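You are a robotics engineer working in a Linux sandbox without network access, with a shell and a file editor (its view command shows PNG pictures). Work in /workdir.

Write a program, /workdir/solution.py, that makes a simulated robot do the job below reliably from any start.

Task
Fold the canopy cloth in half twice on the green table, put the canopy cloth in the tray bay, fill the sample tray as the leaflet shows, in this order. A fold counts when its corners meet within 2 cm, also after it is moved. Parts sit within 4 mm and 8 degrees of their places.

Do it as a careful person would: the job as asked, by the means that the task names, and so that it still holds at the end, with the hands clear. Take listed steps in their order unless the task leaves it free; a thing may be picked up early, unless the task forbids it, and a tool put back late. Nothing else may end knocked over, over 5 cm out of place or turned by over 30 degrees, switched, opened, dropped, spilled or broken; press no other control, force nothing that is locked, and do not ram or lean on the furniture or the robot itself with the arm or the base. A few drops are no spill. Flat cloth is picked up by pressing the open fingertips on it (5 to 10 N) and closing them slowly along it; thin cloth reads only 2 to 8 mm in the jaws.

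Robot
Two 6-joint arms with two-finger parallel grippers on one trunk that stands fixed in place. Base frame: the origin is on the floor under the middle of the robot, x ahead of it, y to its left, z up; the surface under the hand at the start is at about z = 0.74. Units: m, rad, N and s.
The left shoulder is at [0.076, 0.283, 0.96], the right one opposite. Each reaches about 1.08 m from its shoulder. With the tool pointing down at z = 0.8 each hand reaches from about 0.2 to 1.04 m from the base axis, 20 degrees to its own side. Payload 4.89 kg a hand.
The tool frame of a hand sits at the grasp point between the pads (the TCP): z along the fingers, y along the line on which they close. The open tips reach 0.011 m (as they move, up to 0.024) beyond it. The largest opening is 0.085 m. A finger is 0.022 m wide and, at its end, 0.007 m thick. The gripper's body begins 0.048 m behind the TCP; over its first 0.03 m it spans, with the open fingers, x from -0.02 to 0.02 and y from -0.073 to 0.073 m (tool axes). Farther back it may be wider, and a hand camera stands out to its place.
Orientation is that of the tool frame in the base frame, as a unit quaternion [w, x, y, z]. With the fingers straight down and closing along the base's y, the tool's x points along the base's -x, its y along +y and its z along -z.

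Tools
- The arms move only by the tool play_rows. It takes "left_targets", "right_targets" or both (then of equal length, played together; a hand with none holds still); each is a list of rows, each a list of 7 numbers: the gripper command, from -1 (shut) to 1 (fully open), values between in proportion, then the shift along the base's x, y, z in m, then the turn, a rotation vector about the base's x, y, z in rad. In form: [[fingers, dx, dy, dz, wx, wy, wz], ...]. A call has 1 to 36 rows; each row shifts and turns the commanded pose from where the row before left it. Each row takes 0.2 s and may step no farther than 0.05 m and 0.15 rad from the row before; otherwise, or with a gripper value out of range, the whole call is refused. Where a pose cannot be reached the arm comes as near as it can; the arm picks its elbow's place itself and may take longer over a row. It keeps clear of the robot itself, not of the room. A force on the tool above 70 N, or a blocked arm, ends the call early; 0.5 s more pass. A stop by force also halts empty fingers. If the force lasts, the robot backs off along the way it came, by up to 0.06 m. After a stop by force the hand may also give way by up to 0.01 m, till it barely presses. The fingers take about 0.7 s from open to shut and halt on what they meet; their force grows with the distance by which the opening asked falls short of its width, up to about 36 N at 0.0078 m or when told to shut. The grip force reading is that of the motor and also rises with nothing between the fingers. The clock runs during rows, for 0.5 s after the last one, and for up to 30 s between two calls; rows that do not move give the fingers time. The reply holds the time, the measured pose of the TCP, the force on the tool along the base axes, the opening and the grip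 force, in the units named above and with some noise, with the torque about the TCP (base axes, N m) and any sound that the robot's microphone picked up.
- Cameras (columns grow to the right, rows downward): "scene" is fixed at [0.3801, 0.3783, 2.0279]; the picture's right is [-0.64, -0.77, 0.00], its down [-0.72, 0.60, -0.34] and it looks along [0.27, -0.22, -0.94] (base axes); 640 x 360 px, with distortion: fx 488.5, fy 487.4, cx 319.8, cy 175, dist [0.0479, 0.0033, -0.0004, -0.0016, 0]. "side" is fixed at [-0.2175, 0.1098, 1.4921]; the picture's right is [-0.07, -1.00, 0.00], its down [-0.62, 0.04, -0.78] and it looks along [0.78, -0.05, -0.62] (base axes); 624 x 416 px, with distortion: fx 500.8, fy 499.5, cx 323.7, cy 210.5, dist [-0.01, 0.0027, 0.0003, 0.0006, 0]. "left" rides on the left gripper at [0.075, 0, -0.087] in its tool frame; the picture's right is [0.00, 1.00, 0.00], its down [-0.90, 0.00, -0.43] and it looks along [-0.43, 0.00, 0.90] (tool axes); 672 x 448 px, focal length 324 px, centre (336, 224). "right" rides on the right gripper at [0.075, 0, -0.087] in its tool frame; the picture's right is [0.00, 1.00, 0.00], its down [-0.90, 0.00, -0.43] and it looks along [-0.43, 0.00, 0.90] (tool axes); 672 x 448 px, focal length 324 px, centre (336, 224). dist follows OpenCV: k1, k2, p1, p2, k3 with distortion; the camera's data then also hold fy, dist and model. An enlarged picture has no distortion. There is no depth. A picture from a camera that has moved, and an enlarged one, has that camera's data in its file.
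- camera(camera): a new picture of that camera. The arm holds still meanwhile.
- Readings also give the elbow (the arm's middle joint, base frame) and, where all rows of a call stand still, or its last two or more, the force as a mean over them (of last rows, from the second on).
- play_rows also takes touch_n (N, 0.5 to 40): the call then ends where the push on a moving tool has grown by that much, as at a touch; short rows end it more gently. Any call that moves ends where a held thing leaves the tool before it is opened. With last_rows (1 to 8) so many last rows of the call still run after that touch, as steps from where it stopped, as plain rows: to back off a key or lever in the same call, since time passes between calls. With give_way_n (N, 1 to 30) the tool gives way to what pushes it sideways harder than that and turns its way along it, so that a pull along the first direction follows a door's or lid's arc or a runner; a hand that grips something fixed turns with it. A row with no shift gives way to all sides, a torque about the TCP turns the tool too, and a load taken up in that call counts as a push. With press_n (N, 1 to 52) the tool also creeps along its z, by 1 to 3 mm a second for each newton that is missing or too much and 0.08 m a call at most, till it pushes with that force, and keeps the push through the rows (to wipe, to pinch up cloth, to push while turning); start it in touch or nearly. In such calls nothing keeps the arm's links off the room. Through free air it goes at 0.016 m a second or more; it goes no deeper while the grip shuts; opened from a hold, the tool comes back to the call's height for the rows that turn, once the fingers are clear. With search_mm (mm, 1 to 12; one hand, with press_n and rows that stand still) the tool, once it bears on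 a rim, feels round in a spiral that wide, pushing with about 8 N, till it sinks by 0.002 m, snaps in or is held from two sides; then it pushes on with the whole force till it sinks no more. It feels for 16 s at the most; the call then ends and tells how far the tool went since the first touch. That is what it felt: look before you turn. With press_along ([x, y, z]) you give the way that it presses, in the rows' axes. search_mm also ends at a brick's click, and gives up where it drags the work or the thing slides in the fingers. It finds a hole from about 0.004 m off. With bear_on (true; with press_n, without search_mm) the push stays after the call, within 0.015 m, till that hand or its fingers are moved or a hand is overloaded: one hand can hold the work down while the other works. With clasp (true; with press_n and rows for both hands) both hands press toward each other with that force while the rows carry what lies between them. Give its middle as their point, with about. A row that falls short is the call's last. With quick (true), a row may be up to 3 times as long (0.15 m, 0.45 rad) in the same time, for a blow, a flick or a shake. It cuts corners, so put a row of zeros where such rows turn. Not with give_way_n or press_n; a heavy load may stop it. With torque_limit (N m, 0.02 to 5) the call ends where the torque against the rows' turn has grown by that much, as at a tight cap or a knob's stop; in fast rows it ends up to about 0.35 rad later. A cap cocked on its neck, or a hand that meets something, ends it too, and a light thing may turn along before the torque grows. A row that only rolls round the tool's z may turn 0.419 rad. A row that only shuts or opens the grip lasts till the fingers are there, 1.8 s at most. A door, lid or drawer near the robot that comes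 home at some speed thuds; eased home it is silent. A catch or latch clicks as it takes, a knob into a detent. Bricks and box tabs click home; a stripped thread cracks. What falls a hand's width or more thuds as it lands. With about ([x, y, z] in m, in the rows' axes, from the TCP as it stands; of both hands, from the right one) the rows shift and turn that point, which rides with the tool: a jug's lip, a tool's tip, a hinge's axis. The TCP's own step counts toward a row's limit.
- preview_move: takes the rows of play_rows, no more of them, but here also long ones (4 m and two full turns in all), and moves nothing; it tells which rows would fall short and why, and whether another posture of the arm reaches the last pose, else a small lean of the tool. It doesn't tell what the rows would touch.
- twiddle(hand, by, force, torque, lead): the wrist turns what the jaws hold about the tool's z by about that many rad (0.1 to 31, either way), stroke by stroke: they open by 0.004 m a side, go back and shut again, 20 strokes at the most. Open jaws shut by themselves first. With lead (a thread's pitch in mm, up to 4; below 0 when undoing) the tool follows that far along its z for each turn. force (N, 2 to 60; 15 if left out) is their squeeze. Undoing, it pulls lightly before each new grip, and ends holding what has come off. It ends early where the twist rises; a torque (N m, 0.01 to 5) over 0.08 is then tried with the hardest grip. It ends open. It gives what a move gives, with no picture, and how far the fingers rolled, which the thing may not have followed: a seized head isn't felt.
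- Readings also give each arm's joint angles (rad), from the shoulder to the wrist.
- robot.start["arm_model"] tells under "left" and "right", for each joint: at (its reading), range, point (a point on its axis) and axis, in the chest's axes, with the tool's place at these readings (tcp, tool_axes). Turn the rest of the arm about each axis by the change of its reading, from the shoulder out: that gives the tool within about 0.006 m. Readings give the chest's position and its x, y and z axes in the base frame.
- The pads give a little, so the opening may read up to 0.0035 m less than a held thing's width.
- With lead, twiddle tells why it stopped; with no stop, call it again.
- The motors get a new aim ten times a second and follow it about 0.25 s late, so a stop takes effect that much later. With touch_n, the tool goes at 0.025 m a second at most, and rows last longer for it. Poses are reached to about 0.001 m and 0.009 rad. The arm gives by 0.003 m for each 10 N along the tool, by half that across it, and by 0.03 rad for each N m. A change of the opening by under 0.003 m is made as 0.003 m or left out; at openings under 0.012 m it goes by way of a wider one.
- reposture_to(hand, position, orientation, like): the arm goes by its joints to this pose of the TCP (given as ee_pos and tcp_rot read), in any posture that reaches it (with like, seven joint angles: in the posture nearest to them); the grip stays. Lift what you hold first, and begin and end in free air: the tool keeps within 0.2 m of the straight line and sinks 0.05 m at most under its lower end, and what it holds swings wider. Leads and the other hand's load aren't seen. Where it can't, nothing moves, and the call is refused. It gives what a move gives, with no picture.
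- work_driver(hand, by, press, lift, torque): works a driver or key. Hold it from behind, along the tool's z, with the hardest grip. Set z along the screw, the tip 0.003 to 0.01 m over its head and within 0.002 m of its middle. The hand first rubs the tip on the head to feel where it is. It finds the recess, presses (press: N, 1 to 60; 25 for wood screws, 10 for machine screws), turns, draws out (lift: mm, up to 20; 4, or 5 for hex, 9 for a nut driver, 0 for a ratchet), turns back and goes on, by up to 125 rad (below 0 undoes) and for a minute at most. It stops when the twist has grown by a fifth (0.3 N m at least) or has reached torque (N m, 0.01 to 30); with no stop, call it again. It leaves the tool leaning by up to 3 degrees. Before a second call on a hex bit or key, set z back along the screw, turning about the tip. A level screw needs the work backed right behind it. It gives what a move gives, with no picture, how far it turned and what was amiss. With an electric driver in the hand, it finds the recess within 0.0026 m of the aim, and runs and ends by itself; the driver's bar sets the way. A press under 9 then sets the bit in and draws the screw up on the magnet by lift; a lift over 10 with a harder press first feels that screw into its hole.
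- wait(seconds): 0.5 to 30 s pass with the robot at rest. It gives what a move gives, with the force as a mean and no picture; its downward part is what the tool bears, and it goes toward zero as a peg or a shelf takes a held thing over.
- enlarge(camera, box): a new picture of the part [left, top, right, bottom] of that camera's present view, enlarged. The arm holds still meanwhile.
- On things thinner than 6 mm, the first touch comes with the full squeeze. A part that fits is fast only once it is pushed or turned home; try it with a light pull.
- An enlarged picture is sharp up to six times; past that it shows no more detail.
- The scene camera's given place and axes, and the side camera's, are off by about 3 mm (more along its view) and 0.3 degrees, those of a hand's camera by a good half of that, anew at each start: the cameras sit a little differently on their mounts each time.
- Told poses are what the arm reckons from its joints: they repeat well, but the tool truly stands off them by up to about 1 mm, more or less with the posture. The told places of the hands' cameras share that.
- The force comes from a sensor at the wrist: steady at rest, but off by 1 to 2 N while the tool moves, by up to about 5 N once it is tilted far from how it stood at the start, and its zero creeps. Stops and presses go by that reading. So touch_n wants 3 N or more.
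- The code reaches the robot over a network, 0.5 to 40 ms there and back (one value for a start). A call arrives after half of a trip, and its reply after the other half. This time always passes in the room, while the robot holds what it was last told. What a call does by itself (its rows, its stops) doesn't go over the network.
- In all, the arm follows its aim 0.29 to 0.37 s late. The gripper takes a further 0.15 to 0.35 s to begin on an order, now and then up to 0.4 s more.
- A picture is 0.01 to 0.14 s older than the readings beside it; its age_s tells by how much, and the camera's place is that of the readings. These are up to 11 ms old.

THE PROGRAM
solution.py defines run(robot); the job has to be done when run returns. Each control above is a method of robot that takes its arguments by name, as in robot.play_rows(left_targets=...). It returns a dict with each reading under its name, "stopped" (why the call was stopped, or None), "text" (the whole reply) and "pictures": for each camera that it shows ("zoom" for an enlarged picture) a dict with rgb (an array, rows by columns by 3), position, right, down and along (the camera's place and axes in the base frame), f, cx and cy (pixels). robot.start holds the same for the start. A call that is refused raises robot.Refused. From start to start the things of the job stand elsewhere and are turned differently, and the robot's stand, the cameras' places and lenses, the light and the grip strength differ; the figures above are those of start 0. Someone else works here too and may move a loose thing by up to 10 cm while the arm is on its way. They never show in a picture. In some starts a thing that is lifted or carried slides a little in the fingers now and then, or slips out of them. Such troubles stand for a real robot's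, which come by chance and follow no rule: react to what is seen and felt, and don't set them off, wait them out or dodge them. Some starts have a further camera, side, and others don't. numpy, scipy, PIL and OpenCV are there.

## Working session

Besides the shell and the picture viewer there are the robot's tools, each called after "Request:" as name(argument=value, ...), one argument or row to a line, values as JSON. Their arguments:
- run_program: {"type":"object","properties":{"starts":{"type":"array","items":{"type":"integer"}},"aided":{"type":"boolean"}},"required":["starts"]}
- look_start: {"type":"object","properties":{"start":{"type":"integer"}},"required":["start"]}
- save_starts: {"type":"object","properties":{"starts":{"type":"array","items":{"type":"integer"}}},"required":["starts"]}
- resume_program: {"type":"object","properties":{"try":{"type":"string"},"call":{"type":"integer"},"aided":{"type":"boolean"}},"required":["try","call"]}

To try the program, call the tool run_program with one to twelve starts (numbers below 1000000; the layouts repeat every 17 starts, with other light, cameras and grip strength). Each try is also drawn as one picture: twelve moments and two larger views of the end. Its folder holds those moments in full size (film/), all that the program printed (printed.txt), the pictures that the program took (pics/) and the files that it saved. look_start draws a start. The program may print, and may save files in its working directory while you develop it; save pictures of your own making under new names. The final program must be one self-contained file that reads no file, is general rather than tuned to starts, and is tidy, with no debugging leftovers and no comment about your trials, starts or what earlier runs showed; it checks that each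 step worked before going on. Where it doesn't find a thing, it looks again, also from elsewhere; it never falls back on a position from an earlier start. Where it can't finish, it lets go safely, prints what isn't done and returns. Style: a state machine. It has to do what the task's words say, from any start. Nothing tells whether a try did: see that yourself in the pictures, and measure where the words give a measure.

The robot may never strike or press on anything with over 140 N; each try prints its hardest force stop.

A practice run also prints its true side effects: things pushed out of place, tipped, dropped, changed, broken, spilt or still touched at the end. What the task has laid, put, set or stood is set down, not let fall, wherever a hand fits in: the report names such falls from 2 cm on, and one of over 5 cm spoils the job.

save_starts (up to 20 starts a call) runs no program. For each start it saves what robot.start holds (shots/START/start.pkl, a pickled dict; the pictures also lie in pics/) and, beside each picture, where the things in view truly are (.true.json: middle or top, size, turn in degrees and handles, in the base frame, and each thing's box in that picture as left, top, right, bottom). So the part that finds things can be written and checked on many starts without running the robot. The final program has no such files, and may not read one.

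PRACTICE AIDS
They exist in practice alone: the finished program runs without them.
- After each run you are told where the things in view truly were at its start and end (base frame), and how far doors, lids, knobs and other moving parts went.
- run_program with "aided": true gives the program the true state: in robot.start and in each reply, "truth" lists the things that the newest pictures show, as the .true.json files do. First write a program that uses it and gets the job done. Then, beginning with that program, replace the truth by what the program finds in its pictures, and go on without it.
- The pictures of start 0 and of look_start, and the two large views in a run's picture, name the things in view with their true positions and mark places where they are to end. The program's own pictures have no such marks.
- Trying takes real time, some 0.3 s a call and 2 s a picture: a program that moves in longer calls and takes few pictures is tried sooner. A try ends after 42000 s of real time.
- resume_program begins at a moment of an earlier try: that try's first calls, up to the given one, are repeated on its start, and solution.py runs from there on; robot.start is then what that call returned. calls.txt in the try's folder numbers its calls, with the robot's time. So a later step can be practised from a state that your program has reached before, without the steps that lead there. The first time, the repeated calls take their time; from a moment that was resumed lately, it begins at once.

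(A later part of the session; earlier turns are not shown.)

```bash
cd /workdir; cat src/a_base.py
```

```text
import collections
import copy
import functools
import itertools

import cv2
import numpy as np
from scipy import ndimage, optimize
from scipy.spatial.transform import Rotation

HANDS = ("left", "right")
OUTWARD = {"left": -1.0, "right": 1.0}
UP = np.array([0.0, 0.0, 1.0])
FINGERS_DOWN = Rotation.from_quat([0, 1, 0, 0])
JAW_MAX = 0.085
LENS = np.array([0.075, 0.0, -0.087])
SIGHT = np.array([-0.18, 0.0, 0.984])


# ---------------------------------------------------------------- geometry

def norm(v):
    return float(np.linalg.norm(v))


def unit(v):
    v = np.asarray(v, float)
    return v / max(norm(v), 1e-9)


def wrap(angle, period=2 * np.pi):
    return (angle + period / 2) % period - period / 2


def heading(v):
    return float(np.arctan2(v[1], v[0]))


def toward(angle):
    return np.array([np.cos(angle), np.sin(angle)])


def left_of(v):
    return np.array([-v[1], v[0]])


def turned(v, angle):
    return np.asarray(v) @ np.array([toward(angle), left_of(toward(angle))])


def at(xy, z):
    return np.array([xy[0], xy[1], z], float)


def inside(points, size, centre=(0.0, 0.0)):
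    return (np.abs(np.asarray(points)[..., :2] - centre) <= np.asarray(size) / 2).all(-1)


class Frame:
    """A level frame, given by its origin and turn in the frame that it is based on."""

    def __init__(self, origin, yaw):
        self.origin = np.array(origin, float)
        self.yaw = float(yaw)
        self.axes = Rotation.from_euler("z", yaw).as_matrix()

    def to_base(self, p):
        return self.origin + np.asarray(p) @ self.axes.T

    def from_base(self, p):
        return (np.asarray(p) - self.origin) @ self.axes

    def nudged(self, x, y, yaw, z=0.0):
        return Frame(self.origin + [x, y, z], self.yaw + yaw)


class Pose:
    """A tool pose: place, turn about the upright, and the lean of the fingers.

    With no lean the hand's camera sits opposite to toward(yaw) and the jaws
    close across it. The lean is a level vector: where the fingers point, in rad.
    """

    def __init__(self, p, yaw, lean=(0.0, 0.0)):
        self.p = np.array(p, float)
        self.yaw = float(yaw)
        self.lean = np.array(lean, float)
        tilt = Rotation.from_rotvec([self.lean[1], -self.lean[0], 0.0])
        self.rot = tilt * Rotation.from_rotvec(self.yaw * UP) * FINGERS_DOWN
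        self.axes = self.rot.as_matrix()

    @staticmethod
    def of(p, rot):
        z = rot.apply(UP)
        lean = unit(z[:2]) * np.arccos(np.clip(-z[2], -1, 1))
        level = Rotation.from_rotvec([-lean[1], lean[0], 0.0]) * rot
        return Pose(p, heading(level.apply([-1.0, 0, 0])), lean)

    def moved(self, shift):
        return Pose(self.p + shift, self.yaw, self.lean)

    def backed(self, distance):
        return self.moved(-distance * self.axes[:, 2])

    def placed(self, p):
        return Pose(p, self.yaw, self.lean)

    def blend(self, other, s):
        return Pose(self.p + s * (other.p - self.p), self.yaw + s * (other.yaw - self.yaw),
                    self.lean + s * (other.lean - self.lean))


class View:
    """A picture with its camera's data, in a given frame."""

    def __init__(self, picture, frame):
        self.rgb = np.asarray(picture["rgb"])
        self.height, self.width = self.rgb.shape[:2]
        self.eye = frame.from_base(picture["position"])
        axes = np.array([picture[k] for k in ("right", "down", "along")], float) @ frame.axes
        self.axes = Rotation.from_matrix(axes).as_matrix()
        self.focal = np.array([picture["f"], picture.get("fy", picture["f"])], float)
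        self.centre = np.array([picture["cx"], picture["cy"]], float) - 0.5
        self.dist = np.array(picture.get("dist", np.zeros(5)), float)
        self.free = np.pad(np.ones((self.height - 4, self.width - 4), np.uint8), 2)

    def remounted(self, error):
        """The same picture from a camera that is shifted and turned by error, in its own axes."""
        view = copy.copy(self)
        view.eye = self.eye + error[:3] @ self.axes
        view.axes = Rotation.from_rotvec(error[3:]).as_matrix() @ self.axes
        return view

    def _bend(self, n):
        k1, k2, p1, p2, k3 = self.dist[:5]
        x, y = n[..., 0], n[..., 1]
        r2 = np.minimum(x * x + y * y, 3.0)
        k = 1 + r2 * (k1 + r2 * (k2 + r2 * k3))
        return np.stack([x * k + 2 * p1 * x * y + p2 * (r2 + 2 * x * x),
                         y * k + p1 * (r2 + 2 * y * y) + 2 * p2 * x * y], -1)

    def pixel(self, points):
        c = (np.asarray(points, float) - self.eye) @ self.axes.T
        n = c[..., :2] / np.maximum(c[..., 2:], 1e-4)
        return (self._bend(n) if self.dist.any() else n) * self.focal + self.centre

    def ray(self, pixels):
        seen = (np.asarray(pixels, float) - self.centre) / self.focal
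        n = seen
        if self.dist.any():
            for _ in range(6):
                n = n + seen - self._bend(n)
        return np.concatenate([n, np.ones_like(n[..., :1])], -1) @ self.axes

    def ground(self, pixels, z=0.0):
        ray = self.ray(pixels)
        return self.eye + ray * ((z - self.eye[2]) / ray[..., 2:])

    def shows(self, points):
        uv = np.round(np.clip(self.pixel(points), 0, [self.width - 1, self.height - 1])).astype(int)
        return self.free[uv[..., 1], uv[..., 0]] > 0

    def frames(self, points):
        """Whether all the points lie well before the camera, and some of them in its picture."""
        size = np.array([self.width, self.height])
        return ((points - self.eye) @ self.axes[2]).min() > 0.07 and inside(self.pixel(points), size, size / 2).any()

    def without(self, things):
        """The same picture, in which these things count as not seen."""
        view = copy.copy(self)
        view.free = self.free.copy()
        for thing in things:
            view.hide(thing.points())
        return view

    def box(self, points):
        """The part of the picture to enlarge for these points."""
        uv = self.pixel(points)
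        size = np.array([self.width, self.height])
        half = size / 2 * np.clip((np.ptp(uv, axis=0) / size).max(), 1 / 6, 1)
        centre = np.clip((uv.min(0) + uv.max(0)) / 2, half, size - half)
        return [*(centre - half), *(centre + half)]

    def hide(self, points):
        """Marks what lies behind the hull of these points as not seen."""
        points = points[(points - self.eye) @ self.axes[2] > 0.01]
        if len(points) > 2:
            hull = cv2.convexHull(np.clip(self.pixel(points), -9999, 9999).astype(np.int32))
            cv2.fillConvexPoly(self.free, hull, 0)
            cv2.polylines(self.free, [hull], True, 0, int(self.focal[0] / 30))

    def sample(self, points, image=None):
        """The picture's values at a 2-D array of points; 0 outside of it."""
        uv = np.clip(self.pixel(points), -9, 9999).astype(np.float32)
        return cv2.remap(self.rgb if image is None else image, uv[..., 0], uv[..., 1], cv2.INTER_LINEAR)


class Grid:
    """A raster over the table: columns along x, rows along y."""

    def __init__(self, low, high, step):
        self.low, self.step = np.array(low, float), step
        self.size = np.round((np.array(high) - self.low) / step).astype(int) + 1

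    def points(self, z=0.0):
        x, y = np.meshgrid(*(self.low[k] + self.step * np.arange(self.size[k]) for k in (0, 1)))
        return np.stack([x, y, np.full_like(x, z)], -1)

    def cell(self, xy):
        return (np.asarray(xy)[..., :2] - self.low) / self.step

    def place(self, cells):
        return self.low + self.step * np.asarray(cells)

    def read(self, image, xy):
        cells = self.cell(xy)
        return ndimage.map_coordinates(image, [cells[..., 1], cells[..., 0]], order=1, output=float)


class Block:
    """Something in the way: an upright prism over a rectangle with round corners."""

    def __init__(self, centre, size, top, yaw=0.0, radius=0.0):
        self.centre, self.half = np.array(centre[:2], float), np.array(size, float) / 2
        self.top, self.radius = top, radius
        self.axes = np.array([toward(yaw), left_of(toward(yaw))])

    def beside(self, points):
        out = np.abs((points[..., :2] - self.centre) @ self.axes.T) - self.half
        return np.linalg.norm(np.maximum(out, 0), axis=-1) + np.minimum(out.max(-1), 0) - self.radius

    def points(self):
        corners = self.centre + (self.half + self.radius) * [[1, 1], [1, -1], [-1, -1], [-1, 1]] @ self.axes
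        return np.array([at(xy, z) for xy in corners for z in (0.0, self.top)])

    def gap(self, points):
        beside, above = self.beside(points), points[..., 2] - self.top
        return np.hypot(np.maximum(beside, 0), np.maximum(above, 0)) + np.minimum(np.maximum(beside, above), 0)


# ---------------------------------------------------------------- the robot

def finger_length(opening):
    """How far the fingertips reach beyond the TCP."""
    return float(np.interp(opening, [0, 0.045, 0.065, JAW_MAX], [0.0235, 0.0225, 0.019, 0.012]))


@functools.lru_cache(64)
def hand_outline(opening):
    """Points on the outside of the fingers, and of the rest of the hand, in tool axes."""
    def skin(profile):
        rings = np.vstack([np.linspace(a, b, 5) for a, b in zip(profile, profile[1:])])
        return np.vstack([rings * [x, y, 1] for x in (-1, 0, 1) for y in (-1, 1)])

    half, tip = opening / 2, finger_length(opening)
    knuckle = 0.061 + 0.1 * opening, -0.061 - 0.29 * opening
    fingers = skin([(0.011, half, tip - 0.037), (0.011, half, tip), (0.011, half + 0.007, tip),
                    (0.008, half + 0.013, tip - 0.006), (0.008, half + 0.013, tip - 0.036)])
    body = skin([(0.014, half + 0.014, tip - 0.038), (0.014, half + 0.031, tip - 0.045),
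                 (0.014, *knuckle), (0.037, 0.03, -0.1), (0.037, 0.03, -0.15)])
    palm = skin([(0.019, 0.0, -0.047), (0.019, 0.025, -0.047)])
    camera = [(x, y, z) for x, z in ((0.088, -0.082), (0.066, -0.092), (0.097, -0.103), (-0.052, -0.082))
              for y in (-0.013, 0.013)]
    return fingers, np.vstack([body, palm, camera])


Posture = collections.namedtuple("Posture", "stretch pitch roll spine")


class Arm:
    """What one arm can reach, from the robot's own model of it."""

    THICK = np.array([0.07] * 7 + [0.06, 0.06, 0.05])

    def __init__(self, start, hand):
        model = start["arm_model"][hand]
        point = np.array(model["point"]) + start["chest position"]
        tcp = np.array(model["tcp"]) + start["chest position"]
        across = np.array(model["axis"][1])
        self.root = at(point[0], point[1][2])
        self.upper = norm(np.cross(point[3] - point[1], across))
        self.fore = norm(np.cross(point[4] - point[3], across))
        self.offset = float((point[5] - point[0]) @ across)
        self.wrist = float((point[6] - point[5]) @ np.cross(across, UP))
        self.tool = norm(np.cross(tcp - point[5], model["axis"][5]))

    def posture(self, p, axes):
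        """The share of its length that the arm stretches, the wrist's pitch and roll, and points along the arm."""
        x, _, z = axes.T
        head = p - self.tool * z
        bearing = self.bearing(head)
        ahead = at(toward(bearing), 0)
        outward = unit(np.cross(z, np.cross(UP, ahead)))
        wrist = head - self.wrist * outward
        far, high = (wrist - self.root) @ ahead, wrist[2] - self.root[2]
        span = np.hypot(far, high)
        rise = np.arctan2(high, far) + np.arccos(np.clip(
            (self.upper ** 2 + span ** 2 - self.fore ** 2) / (2 * self.upper * span), -1, 1))
        elbow = self.root + self.upper * (np.cos(rise) * ahead + np.sin(rise) * UP)
        end = self.root + far * ahead + high * UP
        spine = np.vstack([np.linspace(elbow, end, 6), (end + wrist) / 2, wrist, wrist - 0.03 * outward, head])
        roll = np.arctan2(np.cross(-x, outward) @ z, -x @ outward)
        pitch = heading([(end - elbow)[2], (end - elbow) @ ahead]) % (2 * np.pi) + heading([outward @ ahead, outward[2]])
        return Posture(float(span / (self.upper + self.fore)), pitch, float(roll), spine)

    def bearing(self, p):
        w = p - self.root
        return heading(w) - float(np.arcsin(np.clip(self.offset / max(norm(w[:2]), 1e-6), -1, 1)))


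class Rig:
    """Moves and pictures, in the frame of the work place."""

    STRETCH = 0.978
    PITCH = 4.68
    ROLL = 2.9
    FLOORS = ("table", "plate")

    def __init__(self, robot):
        self.robot = robot
        self.last = robot.start
        self.arms = {hand: Arm(robot.start, hand) for hand in HANDS}
        self.jaws = {hand: JAW_MAX for hand in HANDS}
        self.frame = Frame([0, 0, 0], 0)
        self.mounts = {hand: np.zeros(6) for hand in HANDS}
        self.blocks = {}

    def call(self, control, **arguments):
        reply = getattr(self.robot, control)(**arguments)
        if "left_ee_pos" in reply:
            self.last = reply
        return reply

    def view(self, camera, box=None):
        """A new picture, or that part of it enlarged."""
        if box is None:
            picture = self.call("camera", camera=camera)["pictures"][camera]
        else:
            picture = self.call("enlarge", camera=camera, box=[int(round(v)) for v in box])["pictures"]["zoom"]
        view = View(picture, self.frame)
        if camera in HANDS:
            pose = self.pose(camera)
            fingers, body = hand_outline(self.width(camera))
            for part in (fingers, body[body[:, 0] < 0.02]):
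                for side in (-1, 1):
                    view.hide(pose.p + part[part[:, 1] * side >= 0] @ pose.axes.T)
            view = view.remounted(self.mounts[camera])
        return view

    def wait(self, seconds):
        self.call("wait", seconds=seconds)

    def width(self, hand):
        return self.last[hand + "_width"]

    def force(self, hand):
        return np.array(self.last[hand + "_contact_force"]) @ self.frame.axes

    def pose(self, hand):
        w, x, y, z = self.last[hand + "_tcp_rot"]
        rot = Rotation.from_euler("z", -self.frame.yaw) * Rotation.from_quat([x, y, z, w])
        return Pose.of(self.frame.from_base(self.last[hand + "_ee_pos"]), rot)

    def tip(self, hand):
        pose = self.pose(hand)
        return pose.p + finger_length(self.width(hand)) * pose.axes[:, 2]

    def posture(self, hand, pose):
        posture = self.arms[hand].posture(self.frame.to_base(pose.p), self.frame.axes @ pose.axes)
        return posture._replace(spine=self.frame.from_base(posture.spine))

    def bearing(self, hand, p):
        """The yaw at which the hand at p has its camera toward the arm."""
        return self.arms[hand].bearing(self.frame.to_base(p)) - self.frame.yaw

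    def reaches(self, hand, pose):
        posture = self.posture(hand, pose)
        return posture.stretch <= self.STRETCH and posture.pitch <= self.PITCH and abs(posture.roll) <= self.ROLL

    def balls(self, hand, pose, opening):
        """Middles and radii of balls that stand for the arm, the hand and, last, the fingers."""
        fingers, body = (pose.p + points @ pose.axes.T for points in hand_outline(opening))
        return np.vstack([self.posture(hand, pose).spine, body, fingers]), np.pad(Arm.THICK, (0, len(body) + len(fingers)))

    def room(self, hand, pose, opening=0.0, without=()):
        """The least gap between the hand or its arm and the known things; fingers may touch what is worked on."""
        (points, thick), fingers = self.balls(hand, pose, opening), len(hand_outline(opening)[0])
        return min((float((block.gap(points) - thick)[:-fingers if name in self.FLOORS else None].min())
                    for name, block in self.blocks.items() if name not in without), default=1.0)

    def room_along(self, hand, path):
        """The least room on the way from where the hand is through these poses."""
        poses = [self.unwound(hand, pose) for pose in [self.pose(hand), *path]]
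        return min(self.room(hand, a.blend(b, s), self.jaws[hand])
                   for a, b in zip(poses, poses[1:]) for s in np.linspace(0.1, 1, 10))

    def apart(self, poses, opening=0.0):
        """The least gap between the two arms at these poses."""
        (left, thick), (right, _) = (self.balls(hand, poses[hand], opening) for hand in HANDS)
        return float((np.linalg.norm(left[:, None] - right, axis=-1) - thick[:, None] - thick).min())

    def tipped(self, hand, tip, yaw, lean=(0.0, 0.0), way=None, opening=0.0, most=1.1):
        """The pose with the fingertips at tip that leans no farther along way than the reach needs, or None."""
        way = toward(self.bearing(hand, tip)) if way is None else way
        for more in np.arange(0.0, most, 0.04):
            pose = Pose(tip, yaw, np.asarray(lean) + more * way)
            pose = pose.moved(-finger_length(opening) * pose.axes[:, 2])
            if self.reaches(hand, pose):
                return pose
        return None

    def facing(self, hand, target, distance, yaw=None, sight=SIGHT, pitch=0.0):
        """The steepest pose from which the hand's camera has the target along sight, in the tool's axes."""
        way = self.bearing(hand, target)
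        yaw = way if yaw is None else yaw
        for lean in np.arange(0.0, 1.1, 0.05):
            pose = Pose(target, yaw, pitch * toward(yaw) + lean * toward(way))
            pose = pose.moved(-pose.axes @ (LENS + distance * sight))
            if self.reaches(hand, pose):
                break
        return pose

    def unwound(self, hand, pose):
        """The pose with its yaw counted the way that the wrist can roll."""
        bearing = self.bearing(hand, pose.p)
        return Pose(pose.p, bearing + wrap(pose.yaw - bearing), pose.lean)

    def move(self, paths, speed=0.22, turn=0.7, jaws=None, **options):
        """Takes each hand through its list of poses, both in step; True unless it was stopped."""
        for hand, opening in (jaws or {}).items():
            self.jaws[hand] = opening
        paths = {hand: [self.unwound(hand, pose) for pose in [self.pose(hand)] + list(path)]
                 for hand, path in paths.items()}
        legs = len(next(iter(paths.values()))) - 1
        spans = [max(max(norm(p[k + 1].p - p[k].p) / speed,
                         (abs(p[k + 1].yaw - p[k].yaw) + norm(p[k + 1].lean - p[k].lean)) / turn, 1e-6)
                     for p in paths.values()) for k in range(legs)]
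        ends = np.concatenate([[0], np.cumsum(spans)])
        count = int(np.ceil(ends[-1] / 0.2))
        pace = np.ones(count) if count < 3 else np.array([0.35, 0.75] + [1.0] * (count - 2) + [0.7, 0.3])
        marks = np.interp(np.cumsum(pace) / pace.sum() * ends[-1], ends, np.arange(legs + 1))
        rows = {}
        for hand, path in paths.items():
            poses = [path[0]]
            for mark in marks:
                k = min(int(mark), legs - 1)
                poses.append(path[k].blend(path[k + 1], mark - k))
            rows[hand] = [self.row(hand, b.p - a.p, (b.rot * a.rot.inv()).as_rotvec())
                          for a, b in zip(poses, poses[1:])]
        return self.play(rows, **options)

    def insist(self, paths, **options):
        """A move that goes on to its last poses if it was stopped only because something left a hand."""
        if not self.move(paths, **options) and "left the tool" in self.last["text"]:
            self.move({hand: path[-1:] for hand, path in paths.items()}, **options)

    def go(self, hand, *poses, jaws=None, **options):
        return self.move({hand: poses}, jaws=None if jaws is None else {hand: jaws}, **options)

    def rest(self, hand):
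        """A pose in which the hand is out of the other's way."""
        root = self.frame.from_base(self.arms[hand].root)[:2]
        p = at(root + 0.48 * unit([0.6 * OUTWARD[hand], -0.15] - root), 0.3)
        return self.tipped(hand, p, self.bearing(hand, p))

    def make_way(self, hand, pose, jaws=None):
        """Takes the hand to a pose in free air, and the other hand to its rest."""
        other = HANDS[hand == "left"]
        paths = {hand: [pose]}
        if norm(self.pose(other).p - self.rest(other).p) > 0.02:
            paths[other] = [self.rest(other)]
            if norm((self.pose(other).p - pose.p)[:2]) < 0.25:
                self.move({other: paths.pop(other)})
        return self.move(paths, jaws=None if jaws is None else {hand: jaws})

    def row(self, hand, shift=(0, 0, 0), spin=(0, 0, 0), jaws=None):
        opening = self.jaws[hand] if jaws is None else jaws
        command = np.clip(2 * opening / JAW_MAX - 1, -1, 1)
        return [float(v) for v in (command, *self.frame.axes @ shift, *self.frame.axes @ spin)]

    def play(self, rows, **options):
        count = len(next(iter(rows.values())))
        for first in range(0, count, 36):
            part = {hand + "_targets": r[first:first + 36] for hand, r in rows.items()}
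            if self.call("play_rows", **part, **options)["stopped"]:
                return False
        return True

    def set_jaws(self, jaws):
        self.jaws.update(jaws)
        self.play({hand: [self.row(hand)] for hand in jaws})
```

View /workdir/tmp/a.png

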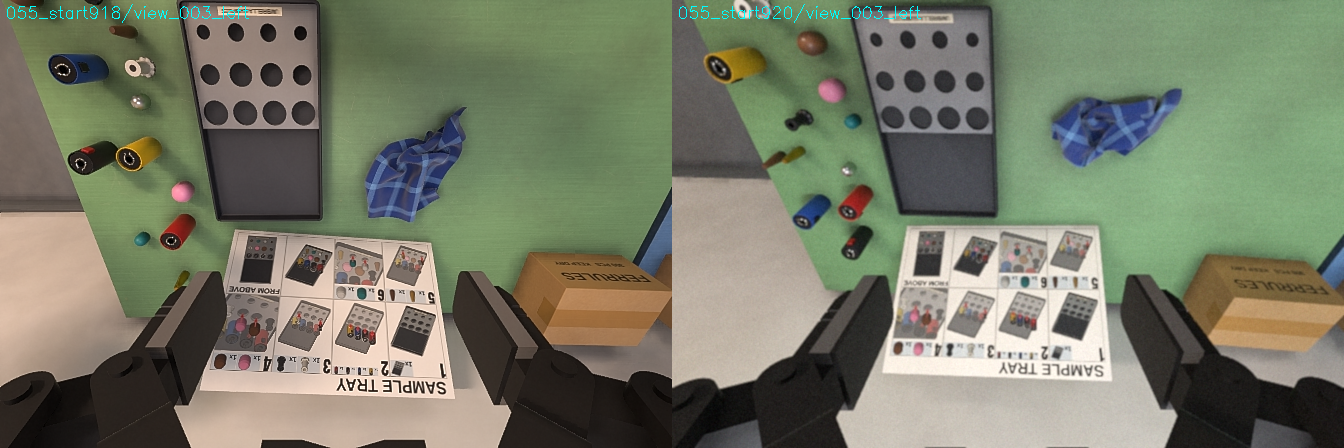

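```bash
cd /workdir; cat vis.py | head -30; grep -n "def table" -A12 fake.py lib0.py | head -40
```

```text
from kite import *
G=load_src('a_base.py','b_scene.py','c_sheet.py');globals().update(G)
def draw(sh,C=None,label=''):
    im=sh.rgb[...,::-1].copy();g=sh.grid
    P=lambda p:tuple(int(round(x)) for x in g.cell(p))
    T=[]
    if sh.found:
        cv2.polylines(im,[g.cell(sh.outline).round().astype(np.int32)],True,(255,255,255),1)
        T=sh.tips()
        for t in T:
            for e in t.edges: cv2.line(im,P(t.xy),P(t.xy+0.025*e),(0,255,255),1)
    if C is not None:
        for p in C: cv2.circle(im,P(p),4,(0,0,255),-1)
    im=im[::-1].copy()
    for t in T:
        x,y=P(t.xy-0.015*t.inward);cv2.putText(im,'%d'%(t.likeness*100),(x-10,im.shape[0]-y+5),0,0.6,(0,0,0) if t.likeness<.5 else (0,0,255),2)
    cv2.putText(im,label+' %.2f'%(sh.area/.28**2),(5,18),0,0.6,(255,255,0),2)
    return im
if __name__=='__main__':
    ims=[]
    for f,v,C in items(sys.argv[1]):
        sh=Sheet(v,C.mean(0),0.22);ims.append(draw(sh,C,f[9:-9].replace('/pics','')))
    mont(ims,int(sys.argv[2]),'tmp/a.png',float(sys.argv[3]))
```

```bash
cd /workdir; awk '/STATE survey/{f=1} f' runs/055_start919/notes.txt | grep -v "STATE\|WAY" | grep "TRAY\|INSERT\|SIGHT\|PICK\|EXAMINE\|PLAN\|!" | cut -c1-190 | sed -n 18,140p
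```

```text
735 1670 INSERT black handle True [ 3.2 -0.8  0.2]
741 1675 SIGHT black handle True 0.70 [ 191.9 -130.5   44. ] turn-88 [ 192. -131.    5.]
741 1675 TRAY True [ 216.4 -106.3    0. ] -0.55 true [ 753.5 -534.7 -740. ]
741 1675 PLAN blue handle 0.2s [3.916 0.    0.067 0.012 0.04  0.05 ] [3.656 0.   ] seat tilt0
744 1678 SIGHT blue handle True 0.53 [371.4  25.7  39. ] turn169 [371.  26.   0.]
744 1678 PLAN blue handle 0.3s [2.19  0.    0.067 0.012 0.04  0.05 ] [-2.348  0.   ] seat tilt0
747 1683 SIGHT blue handle True 0.57 [373.8  26.7  39. ] turn171 [374.  27.   0.]
747 1683 PLAN blue handle 0.3s [2.217 0.    0.067 0.012 0.04  0.05 ] [-2.348  0.   ] seat tilt0
751 1690 PICK blue handle True w39.6
754 1695 TRAY True [ 215.7 -108.2    0. ] 0.36 true [ 753.5 -534.7 -740. ]
758 1705   ! the right tool went since the first touch: [-0.003, -0.0001, -0.0119]
758 1705   ! stopped in row 4 (right hand): it sank and bears again, or is held from two sides; the commanded pose is now the measured one
758 1705 INSERT blue handle True [ 2.8 -1.4 -0. ]
764 1710 SIGHT blue handle True 0.81 [ 242.4 -131.1   44. ] turn-90 [ 242. -131.    5.]
764 1710 TRAY True [ 217.7 -106.1    0. ] -0.63 true [ 753.5 -534.7 -740. ]
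764 1710 PLAN yellow handle 0.2s [3.468 0.    0.067 0.012 0.04  0.05 ] [3.654 0.   ] seat tilt0
767 1714 SIGHT yellow handle True 0.56 [525.2  52.1  39. ] turn-115 [525.  52.   0.]
767 1714 PLAN yellow handle 0.3s [3.499 0.    0.067 0.012 0.04  0.05 ] [-2.35  0.  ] seat tilt0
771 1720 PICK yellow handle True w39.6
774 1726 TRAY True [ 216.6 -108.7    0. ] -0.29 true [ 753.5 -534.7 -740. ]
777 1730 INSERT yellow handle True [ 0.1 -0.1 -0.3]
783 1736 SIGHT yellow handle True 0.70 [ 291.3 -130.9   44. ] turn-90 [ 291. -131.    5.]
783 1736 TRAY True [ 219.5 -105.2    0. ] -0.07 true [ 753.5 -534.7 -740. ]
783 1736 PLAN black runner 0.2s [4.151 0.    0.04  0.012 0.022 0.032] [4.711 0.   ] seat tilt0
786 1739 SIGHT black runner True 0.47 [ 367.1 -308.5   22.5] turn-9 [ 367. -309.    0.]
786 1739 PLAN black runner 0.5s [4.548 0.    0.04  0.012 0.022 0.032] [4.707 0.   ] seat tilt0
789 1742 SIGHT black runner True 0.46 [ 367.2 -309.2   22.5] turn-8 [ 367. -309.    0.]
789 1742 PLAN black runner 0.5s [4.549 0.    0.04  0.012 0.022 0.032] [4.693 0.   ] seat tilt0
793 1748 PICK black runner True w22.0
796 1752 TRAY True [ 213.6 -107.5    0. ] -0.41 true [ 753.5 -534.7 -740. ]
800 1774   ! the right tool went since the first touch: [0.0052, -0.0004, -0.002]
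800 1774 INSERT black runner False [-4.   3.8 10.3]
807 1786 PLAN black runner 0.2s [4.717 0.    0.04  0.012 0.022 0.032] [4.705 0.   ] seat tilt0
810 1787 SIGHT black runner True 0.09 [ 454.4 -195.6   22.5] turn-3 [ 454. -196.    0.]
810 1787 PLAN black runner 0.6s [4.729 0.    0.04  0.012 0.022 0.032] [4.789 0.   ] seat tilt0
814 1793 PICK black runner True w22.0
817 1798 TRAY False [ 213.6 -107.5    0. ] -0.41 true [ 753.5 -534.7 -740. ]
837 1827 TRAY True [ 211.5 -109.3    0. ] -0.96 true [ 753.5 -534.7 -740. ]
837 1827 PLAN black runner 0.2s [3.008 0.    0.04  0.012 0.022 0.032] [1.554 0.   ] seat tilt0
840 1832 SIGHT black runner True 0.46 [ 459.7 -186.5   22.5] turn2 [ 460. -187.    0.]
840 1832 PLAN black runner 0.5s [3.14  0.    0.04  0.012 0.022 0.032] [4.655 0.   ] seat tilt0
844 1838 PICK black runner True w22.0
847 1843 TRAY True [ 207.5 -108.4    0. ] -1.5 true [ 753.5 -534.7 -740. ]
851 1864   ! the right tool went since the first touch: [0.0052, -0.0024, -0.0026]
851 1864 INSERT black runner False [-1.8  5.2  9.8]
858 1877 PLAN black runner 0.2s [4.586 0.    0.04  0.012 0.022 0.032] [4.686 0.   ] seat tilt0
861 1878 SIGHT black runner True 0.11 [ 454.6 -195.2   22.5] turn-6 [ 455. -195.    0.]
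861 1878 PLAN black runner 0.6s [4.598 0.    0.04  0.012 0.022 0.032] [4.686 0.   ] seat tilt0
865 1884 PICK black runner True w22.0
868 1890 TRAY True [ 201.5 -108.5    0. ] -2.17 true [ 753.5 -534.7 -740. ]
872 1911   ! the right tool went since the first touch: [0.0059, 0.0001, -0.0017]
872 1911 INSERT black runner False [-4.4  4.5 10.8]
879 1923 PLAN black runner 0.2s [4.586 0.    0.04  0.012 0.022 0.032] [4.675 0.   ] seat tilt0
882 1924 SIGHT black runner True 0.10 [ 455.8 -193.1   22.5] turn-3 [ 456. -193.    0.]
882 1924 PLAN black runner 0.5s [4.593 0.    0.04  0.012 0.022 0.032] [4.62 0.  ] seat tilt0
886 1930 PICK black runner True w22.0
889 1935 TRAY False [ 201.5 -108.5    0. ] -2.17 true [ 753.5 -534.7 -740. ]
893 1957   ! the right tool went since the first touch: [-0.0053, -0.0013, -0.0001]
893 1957 INSERT black runner False [ 4.1 -2.1  4.6]
900 1969 PLAN black runner 0.2s [4.586 0.    0.04  0.012 0.022 0.032] [4.675 0.   ] seat tilt0
903 1970 SIGHT black runner True 0.46 [ 458.5 -189.8   22.5] turn-5 [ 459. -190.    0.]
903 1970 PLAN black runner 0.6s [4.586 0.    0.04  0.012 0.022 0.032] [4.65 0.  ] seat tilt0
907 1976 PICK black runner True w22.0
910 1981 TRAY True [ 201.9 -108.4    0. ] -3.6 true [ 753.5 -534.7 -740. ]
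914 2002   ! the right tool went since the first touch: [0.0056, 0.0012, -0.002]
914 2002 INSERT black runner False [-4.4  3.   9.4]
921 2015 PLAN black runner 0.2s [4.586 0.    0.04  0.012 0.022 0.032] [4.65 0.  ] seat tilt0
924 2016 SIGHT black runner True 0.10 [ 455.3 -195.1   22.5] turn-8 [ 455. -195.    0.]
924 2016 PLAN black runner 0.6s [4.597 0.    0.04  0.012 0.022 0.032] [4.691 0.   ] seat tilt0
928 2022 PICK black runner True w22.0
931 2027 TRAY False [ 201.9 -108.4    0. ] -3.6 true [ 753.5 -534.7 -740. ]
935 2038   ! the right tool went since the first touch: [0.0009, 0.0028, -0.0116]
935 2038   ! stopped in row 4 (right hand): it sank and bears again, or is held from two sides; the commanded pose is now the measured one
935 2038 INSERT black runner True [-2.5 -1.8  0.4]
941 2044 SIGHT black runner True 0.71 [ 118.2 -189.5   27.5] turn5 [ 118. -190.    5.]
941 2044 TRAY True [ 196.5 -111.7    0. ] -4.55 true [ 753.5 -534.7 -740. ]
941 2044 PLAN white runner 0.2s [4.599 0.    0.04  0.012 0.022 0.032] [4.633 0.   ] seat tilt0
944 2047 SIGHT white runner True 0.68 [ 543.1 -220.2   22.5] turn-9 [ 543. -220.    0.]
944 2047 PLAN white runner 0.6s [4.604 0.    0.04  0.012 0.022 0.032] [4.691 0.   ] seat tilt0
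948 2054 PICK white runner True w22.4
951 2059 TRAY False [ 196.5 -111.7    0. ] -4.55 true [ 753.5 -534.7 -740. ]
971 2086 TRAY True [ 199.8 -110.9    0. ] -4.36 true [ 753.5 -534.7 -740. ]
971 2086 PLAN white runner 0.2s [3.011 0.    0.04  0.012 0.022 0.032] [4.636 0.   ] seat tilt0
974 2091 SIGHT white runner True 0.70 [ 460.1 -187.6   22.5] turn-5 [ 460. -188.    0.]
974 2091 PLAN white runner 0.5s [3.011 0.    0.04  0.012 0.022 0.032] [4.596 0.   ] seat tilt0
978 2098 PICK white runner True w22.8
981 2102 TRAY False [ 199.8 -110.9    0. ] -4.36 true [ 753.5 -534.7 -740. ]
983 2106 INSERT white runner True [ 0.  -0.4  0.4]
989 2111 SIGHT white runner True 0.98 [ 267.  -200.3   27.5] turn-5 [ 267. -200.    5.]
989 2111 TRAY True [ 201.  -110.8    0. ] -3.99 true [ 753.5 -534.7 -740. ]
989 2111 PLAN brown knob 1.0s [3.948 0.    0.022 0.012 0.036 0.046] [4.119 0.   ] seat tilt0
992 2115 SIGHT brown knob True 0.41 [454.8 -45.1  19. ] [455. -45.   0.]
992 2115 PLAN brown knob 0.6s [3.949 0.    0.022 0.012 0.036 0.046] [4.119 0.   ] seat tilt0
996 2121 PICK brown knob True w34.4
998 2128   ! stopped in row 22 (right hand): the held thing left the tool; the commanded pose is now the measured one
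1014 2148 TRAY True [ 198.9 -111.     0. ] -3.9 true [ 753.5 -534.7 -740. ]
1023 2164 EXAMINE brown knob True 0.47 [ 171.1 -193.5   22.8] tilt119/0 [ 182. -181.   32.] [-0.561 -0.668 -0.489]
1023 2164 PLAN brown knob 0.2s [-2.27  -0.2    0.016  0.002  0.036  0.049] [5.667 0.311] [ 0.466 -0.18   0.018] tilt90
1027 2172 PICK brown knob True w34.4
1044 2204 EXAMINE brown knob True 0.40 [ 482.2 -188.2   13. ] tilt87/0 [ 467. -177.   12.] [ 0.813 -0.581  0.04 ]
1044 2204 PLAN brown knob 0.3s [-0.621 -0.7    0.016  0.006  0.036  0.049] [-0.97   0.831] [ 0.48 -0.19  0.  ] tilt0
1048 2213 PICK brown knob True w34.4
1065 2244 EXAMINE brown knob True 0.32 [ 480.1 -186.3   17.7] tilt45/0 [ 468. -182.    4.] [ 0.662 -0.252  0.706]
1065 2244 PLAN brown knob 0.2s [2.778 0.4   0.016 0.008 0.036 0.049] [ 2.778 -0.387] [ 0.48 -0.19  0.  ] tilt0
1069 2254 PICK brown knob True w34.9
1085 2278 EXAMINE brown knob True 0.39 [ 468.4 -187.2   16. ] tilt33/0 [ 477. -193.    0.] [-0.457  0.301  0.837]
1085 2278 PLAN brown knob 0.2s [5.7   0.3   0.016 0.008 0.036 0.049] [ 5.7  -0.28] [ 0.48 -0.19  0.  ] tilt0
1089 2287 PICK brown knob True w34.4
1106 2315 EXAMINE brown knob True 0.39 [ 471.5 -184.1   16. ] tilt95/0 [ 488. -194.   18.] [-0.861  0.499 -0.096]
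1106 2315 PLAN brown knob 0.2s [ 2.617 -0.8    0.016  0.008  0.036  0.049] [2.617 0.867] [ 0.5  -0.19  0.  ] tilt0
1110 2328 PICK brown knob True w34.4
1114 2334   ! right hand out of reach, approached as far as the arm can: row 1 (row 1: the arm would meet the robot's body; short by 0.015 m and 0.0 rad)
1126 2352 EXAMINE brown knob True 0.32 [ 503.  -195.5   17.9] tilt43/0 [ 491. -191.    4.] [ 0.653 -0.23   0.721]
1126 2352 PLAN brown knob 0.1s [2.803 0.4   0.016 0.008 0.036 0.049] [ 2.803 -0.365] [ 0.5  -0.19  0.  ] tilt0
1130 2363 PICK brown knob True w34.0
1146 2387 EXAMINE brown knob True 0.39 [ 484.9 -180.4   16.2] tilt96/0 [ 503. -186.   18.] [-0.95   0.291 -0.114]
1146 2387 PLAN brown knob 0.1s [ 2.844 -0.8    0.016  0.008  0.036  0.049] [2.844 0.885] [ 0.5  -0.19  0.  ] tilt0
1150 2398 PICK brown knob True w34.4
1154 2405   ! right hand out of reach, approached as far as the arm can: row 1 (row 1: the arm would meet the robot's body; short by 0.016 m and 0.0 rad)
1166 2424 EXAMINE brown knob True 0.32 [ 501.3 -197.5   17.7] tilt45/0 [ 512. -189.    4.] [-0.567 -0.443  0.695]
1166 2424 PLAN brown knob 0.3s [-2.478 -0.4    0.016  0.008  0.036  0.049] [-2.478  0.403] [ 0.5  -0.19  0.  ] tilt0
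1170 2433 PICK brown knob False w25.2
1186 2453 TRAY True [ 200.  -111.2    0. ] -4.22 true [ 753.5 -534.7 -740. ]
```

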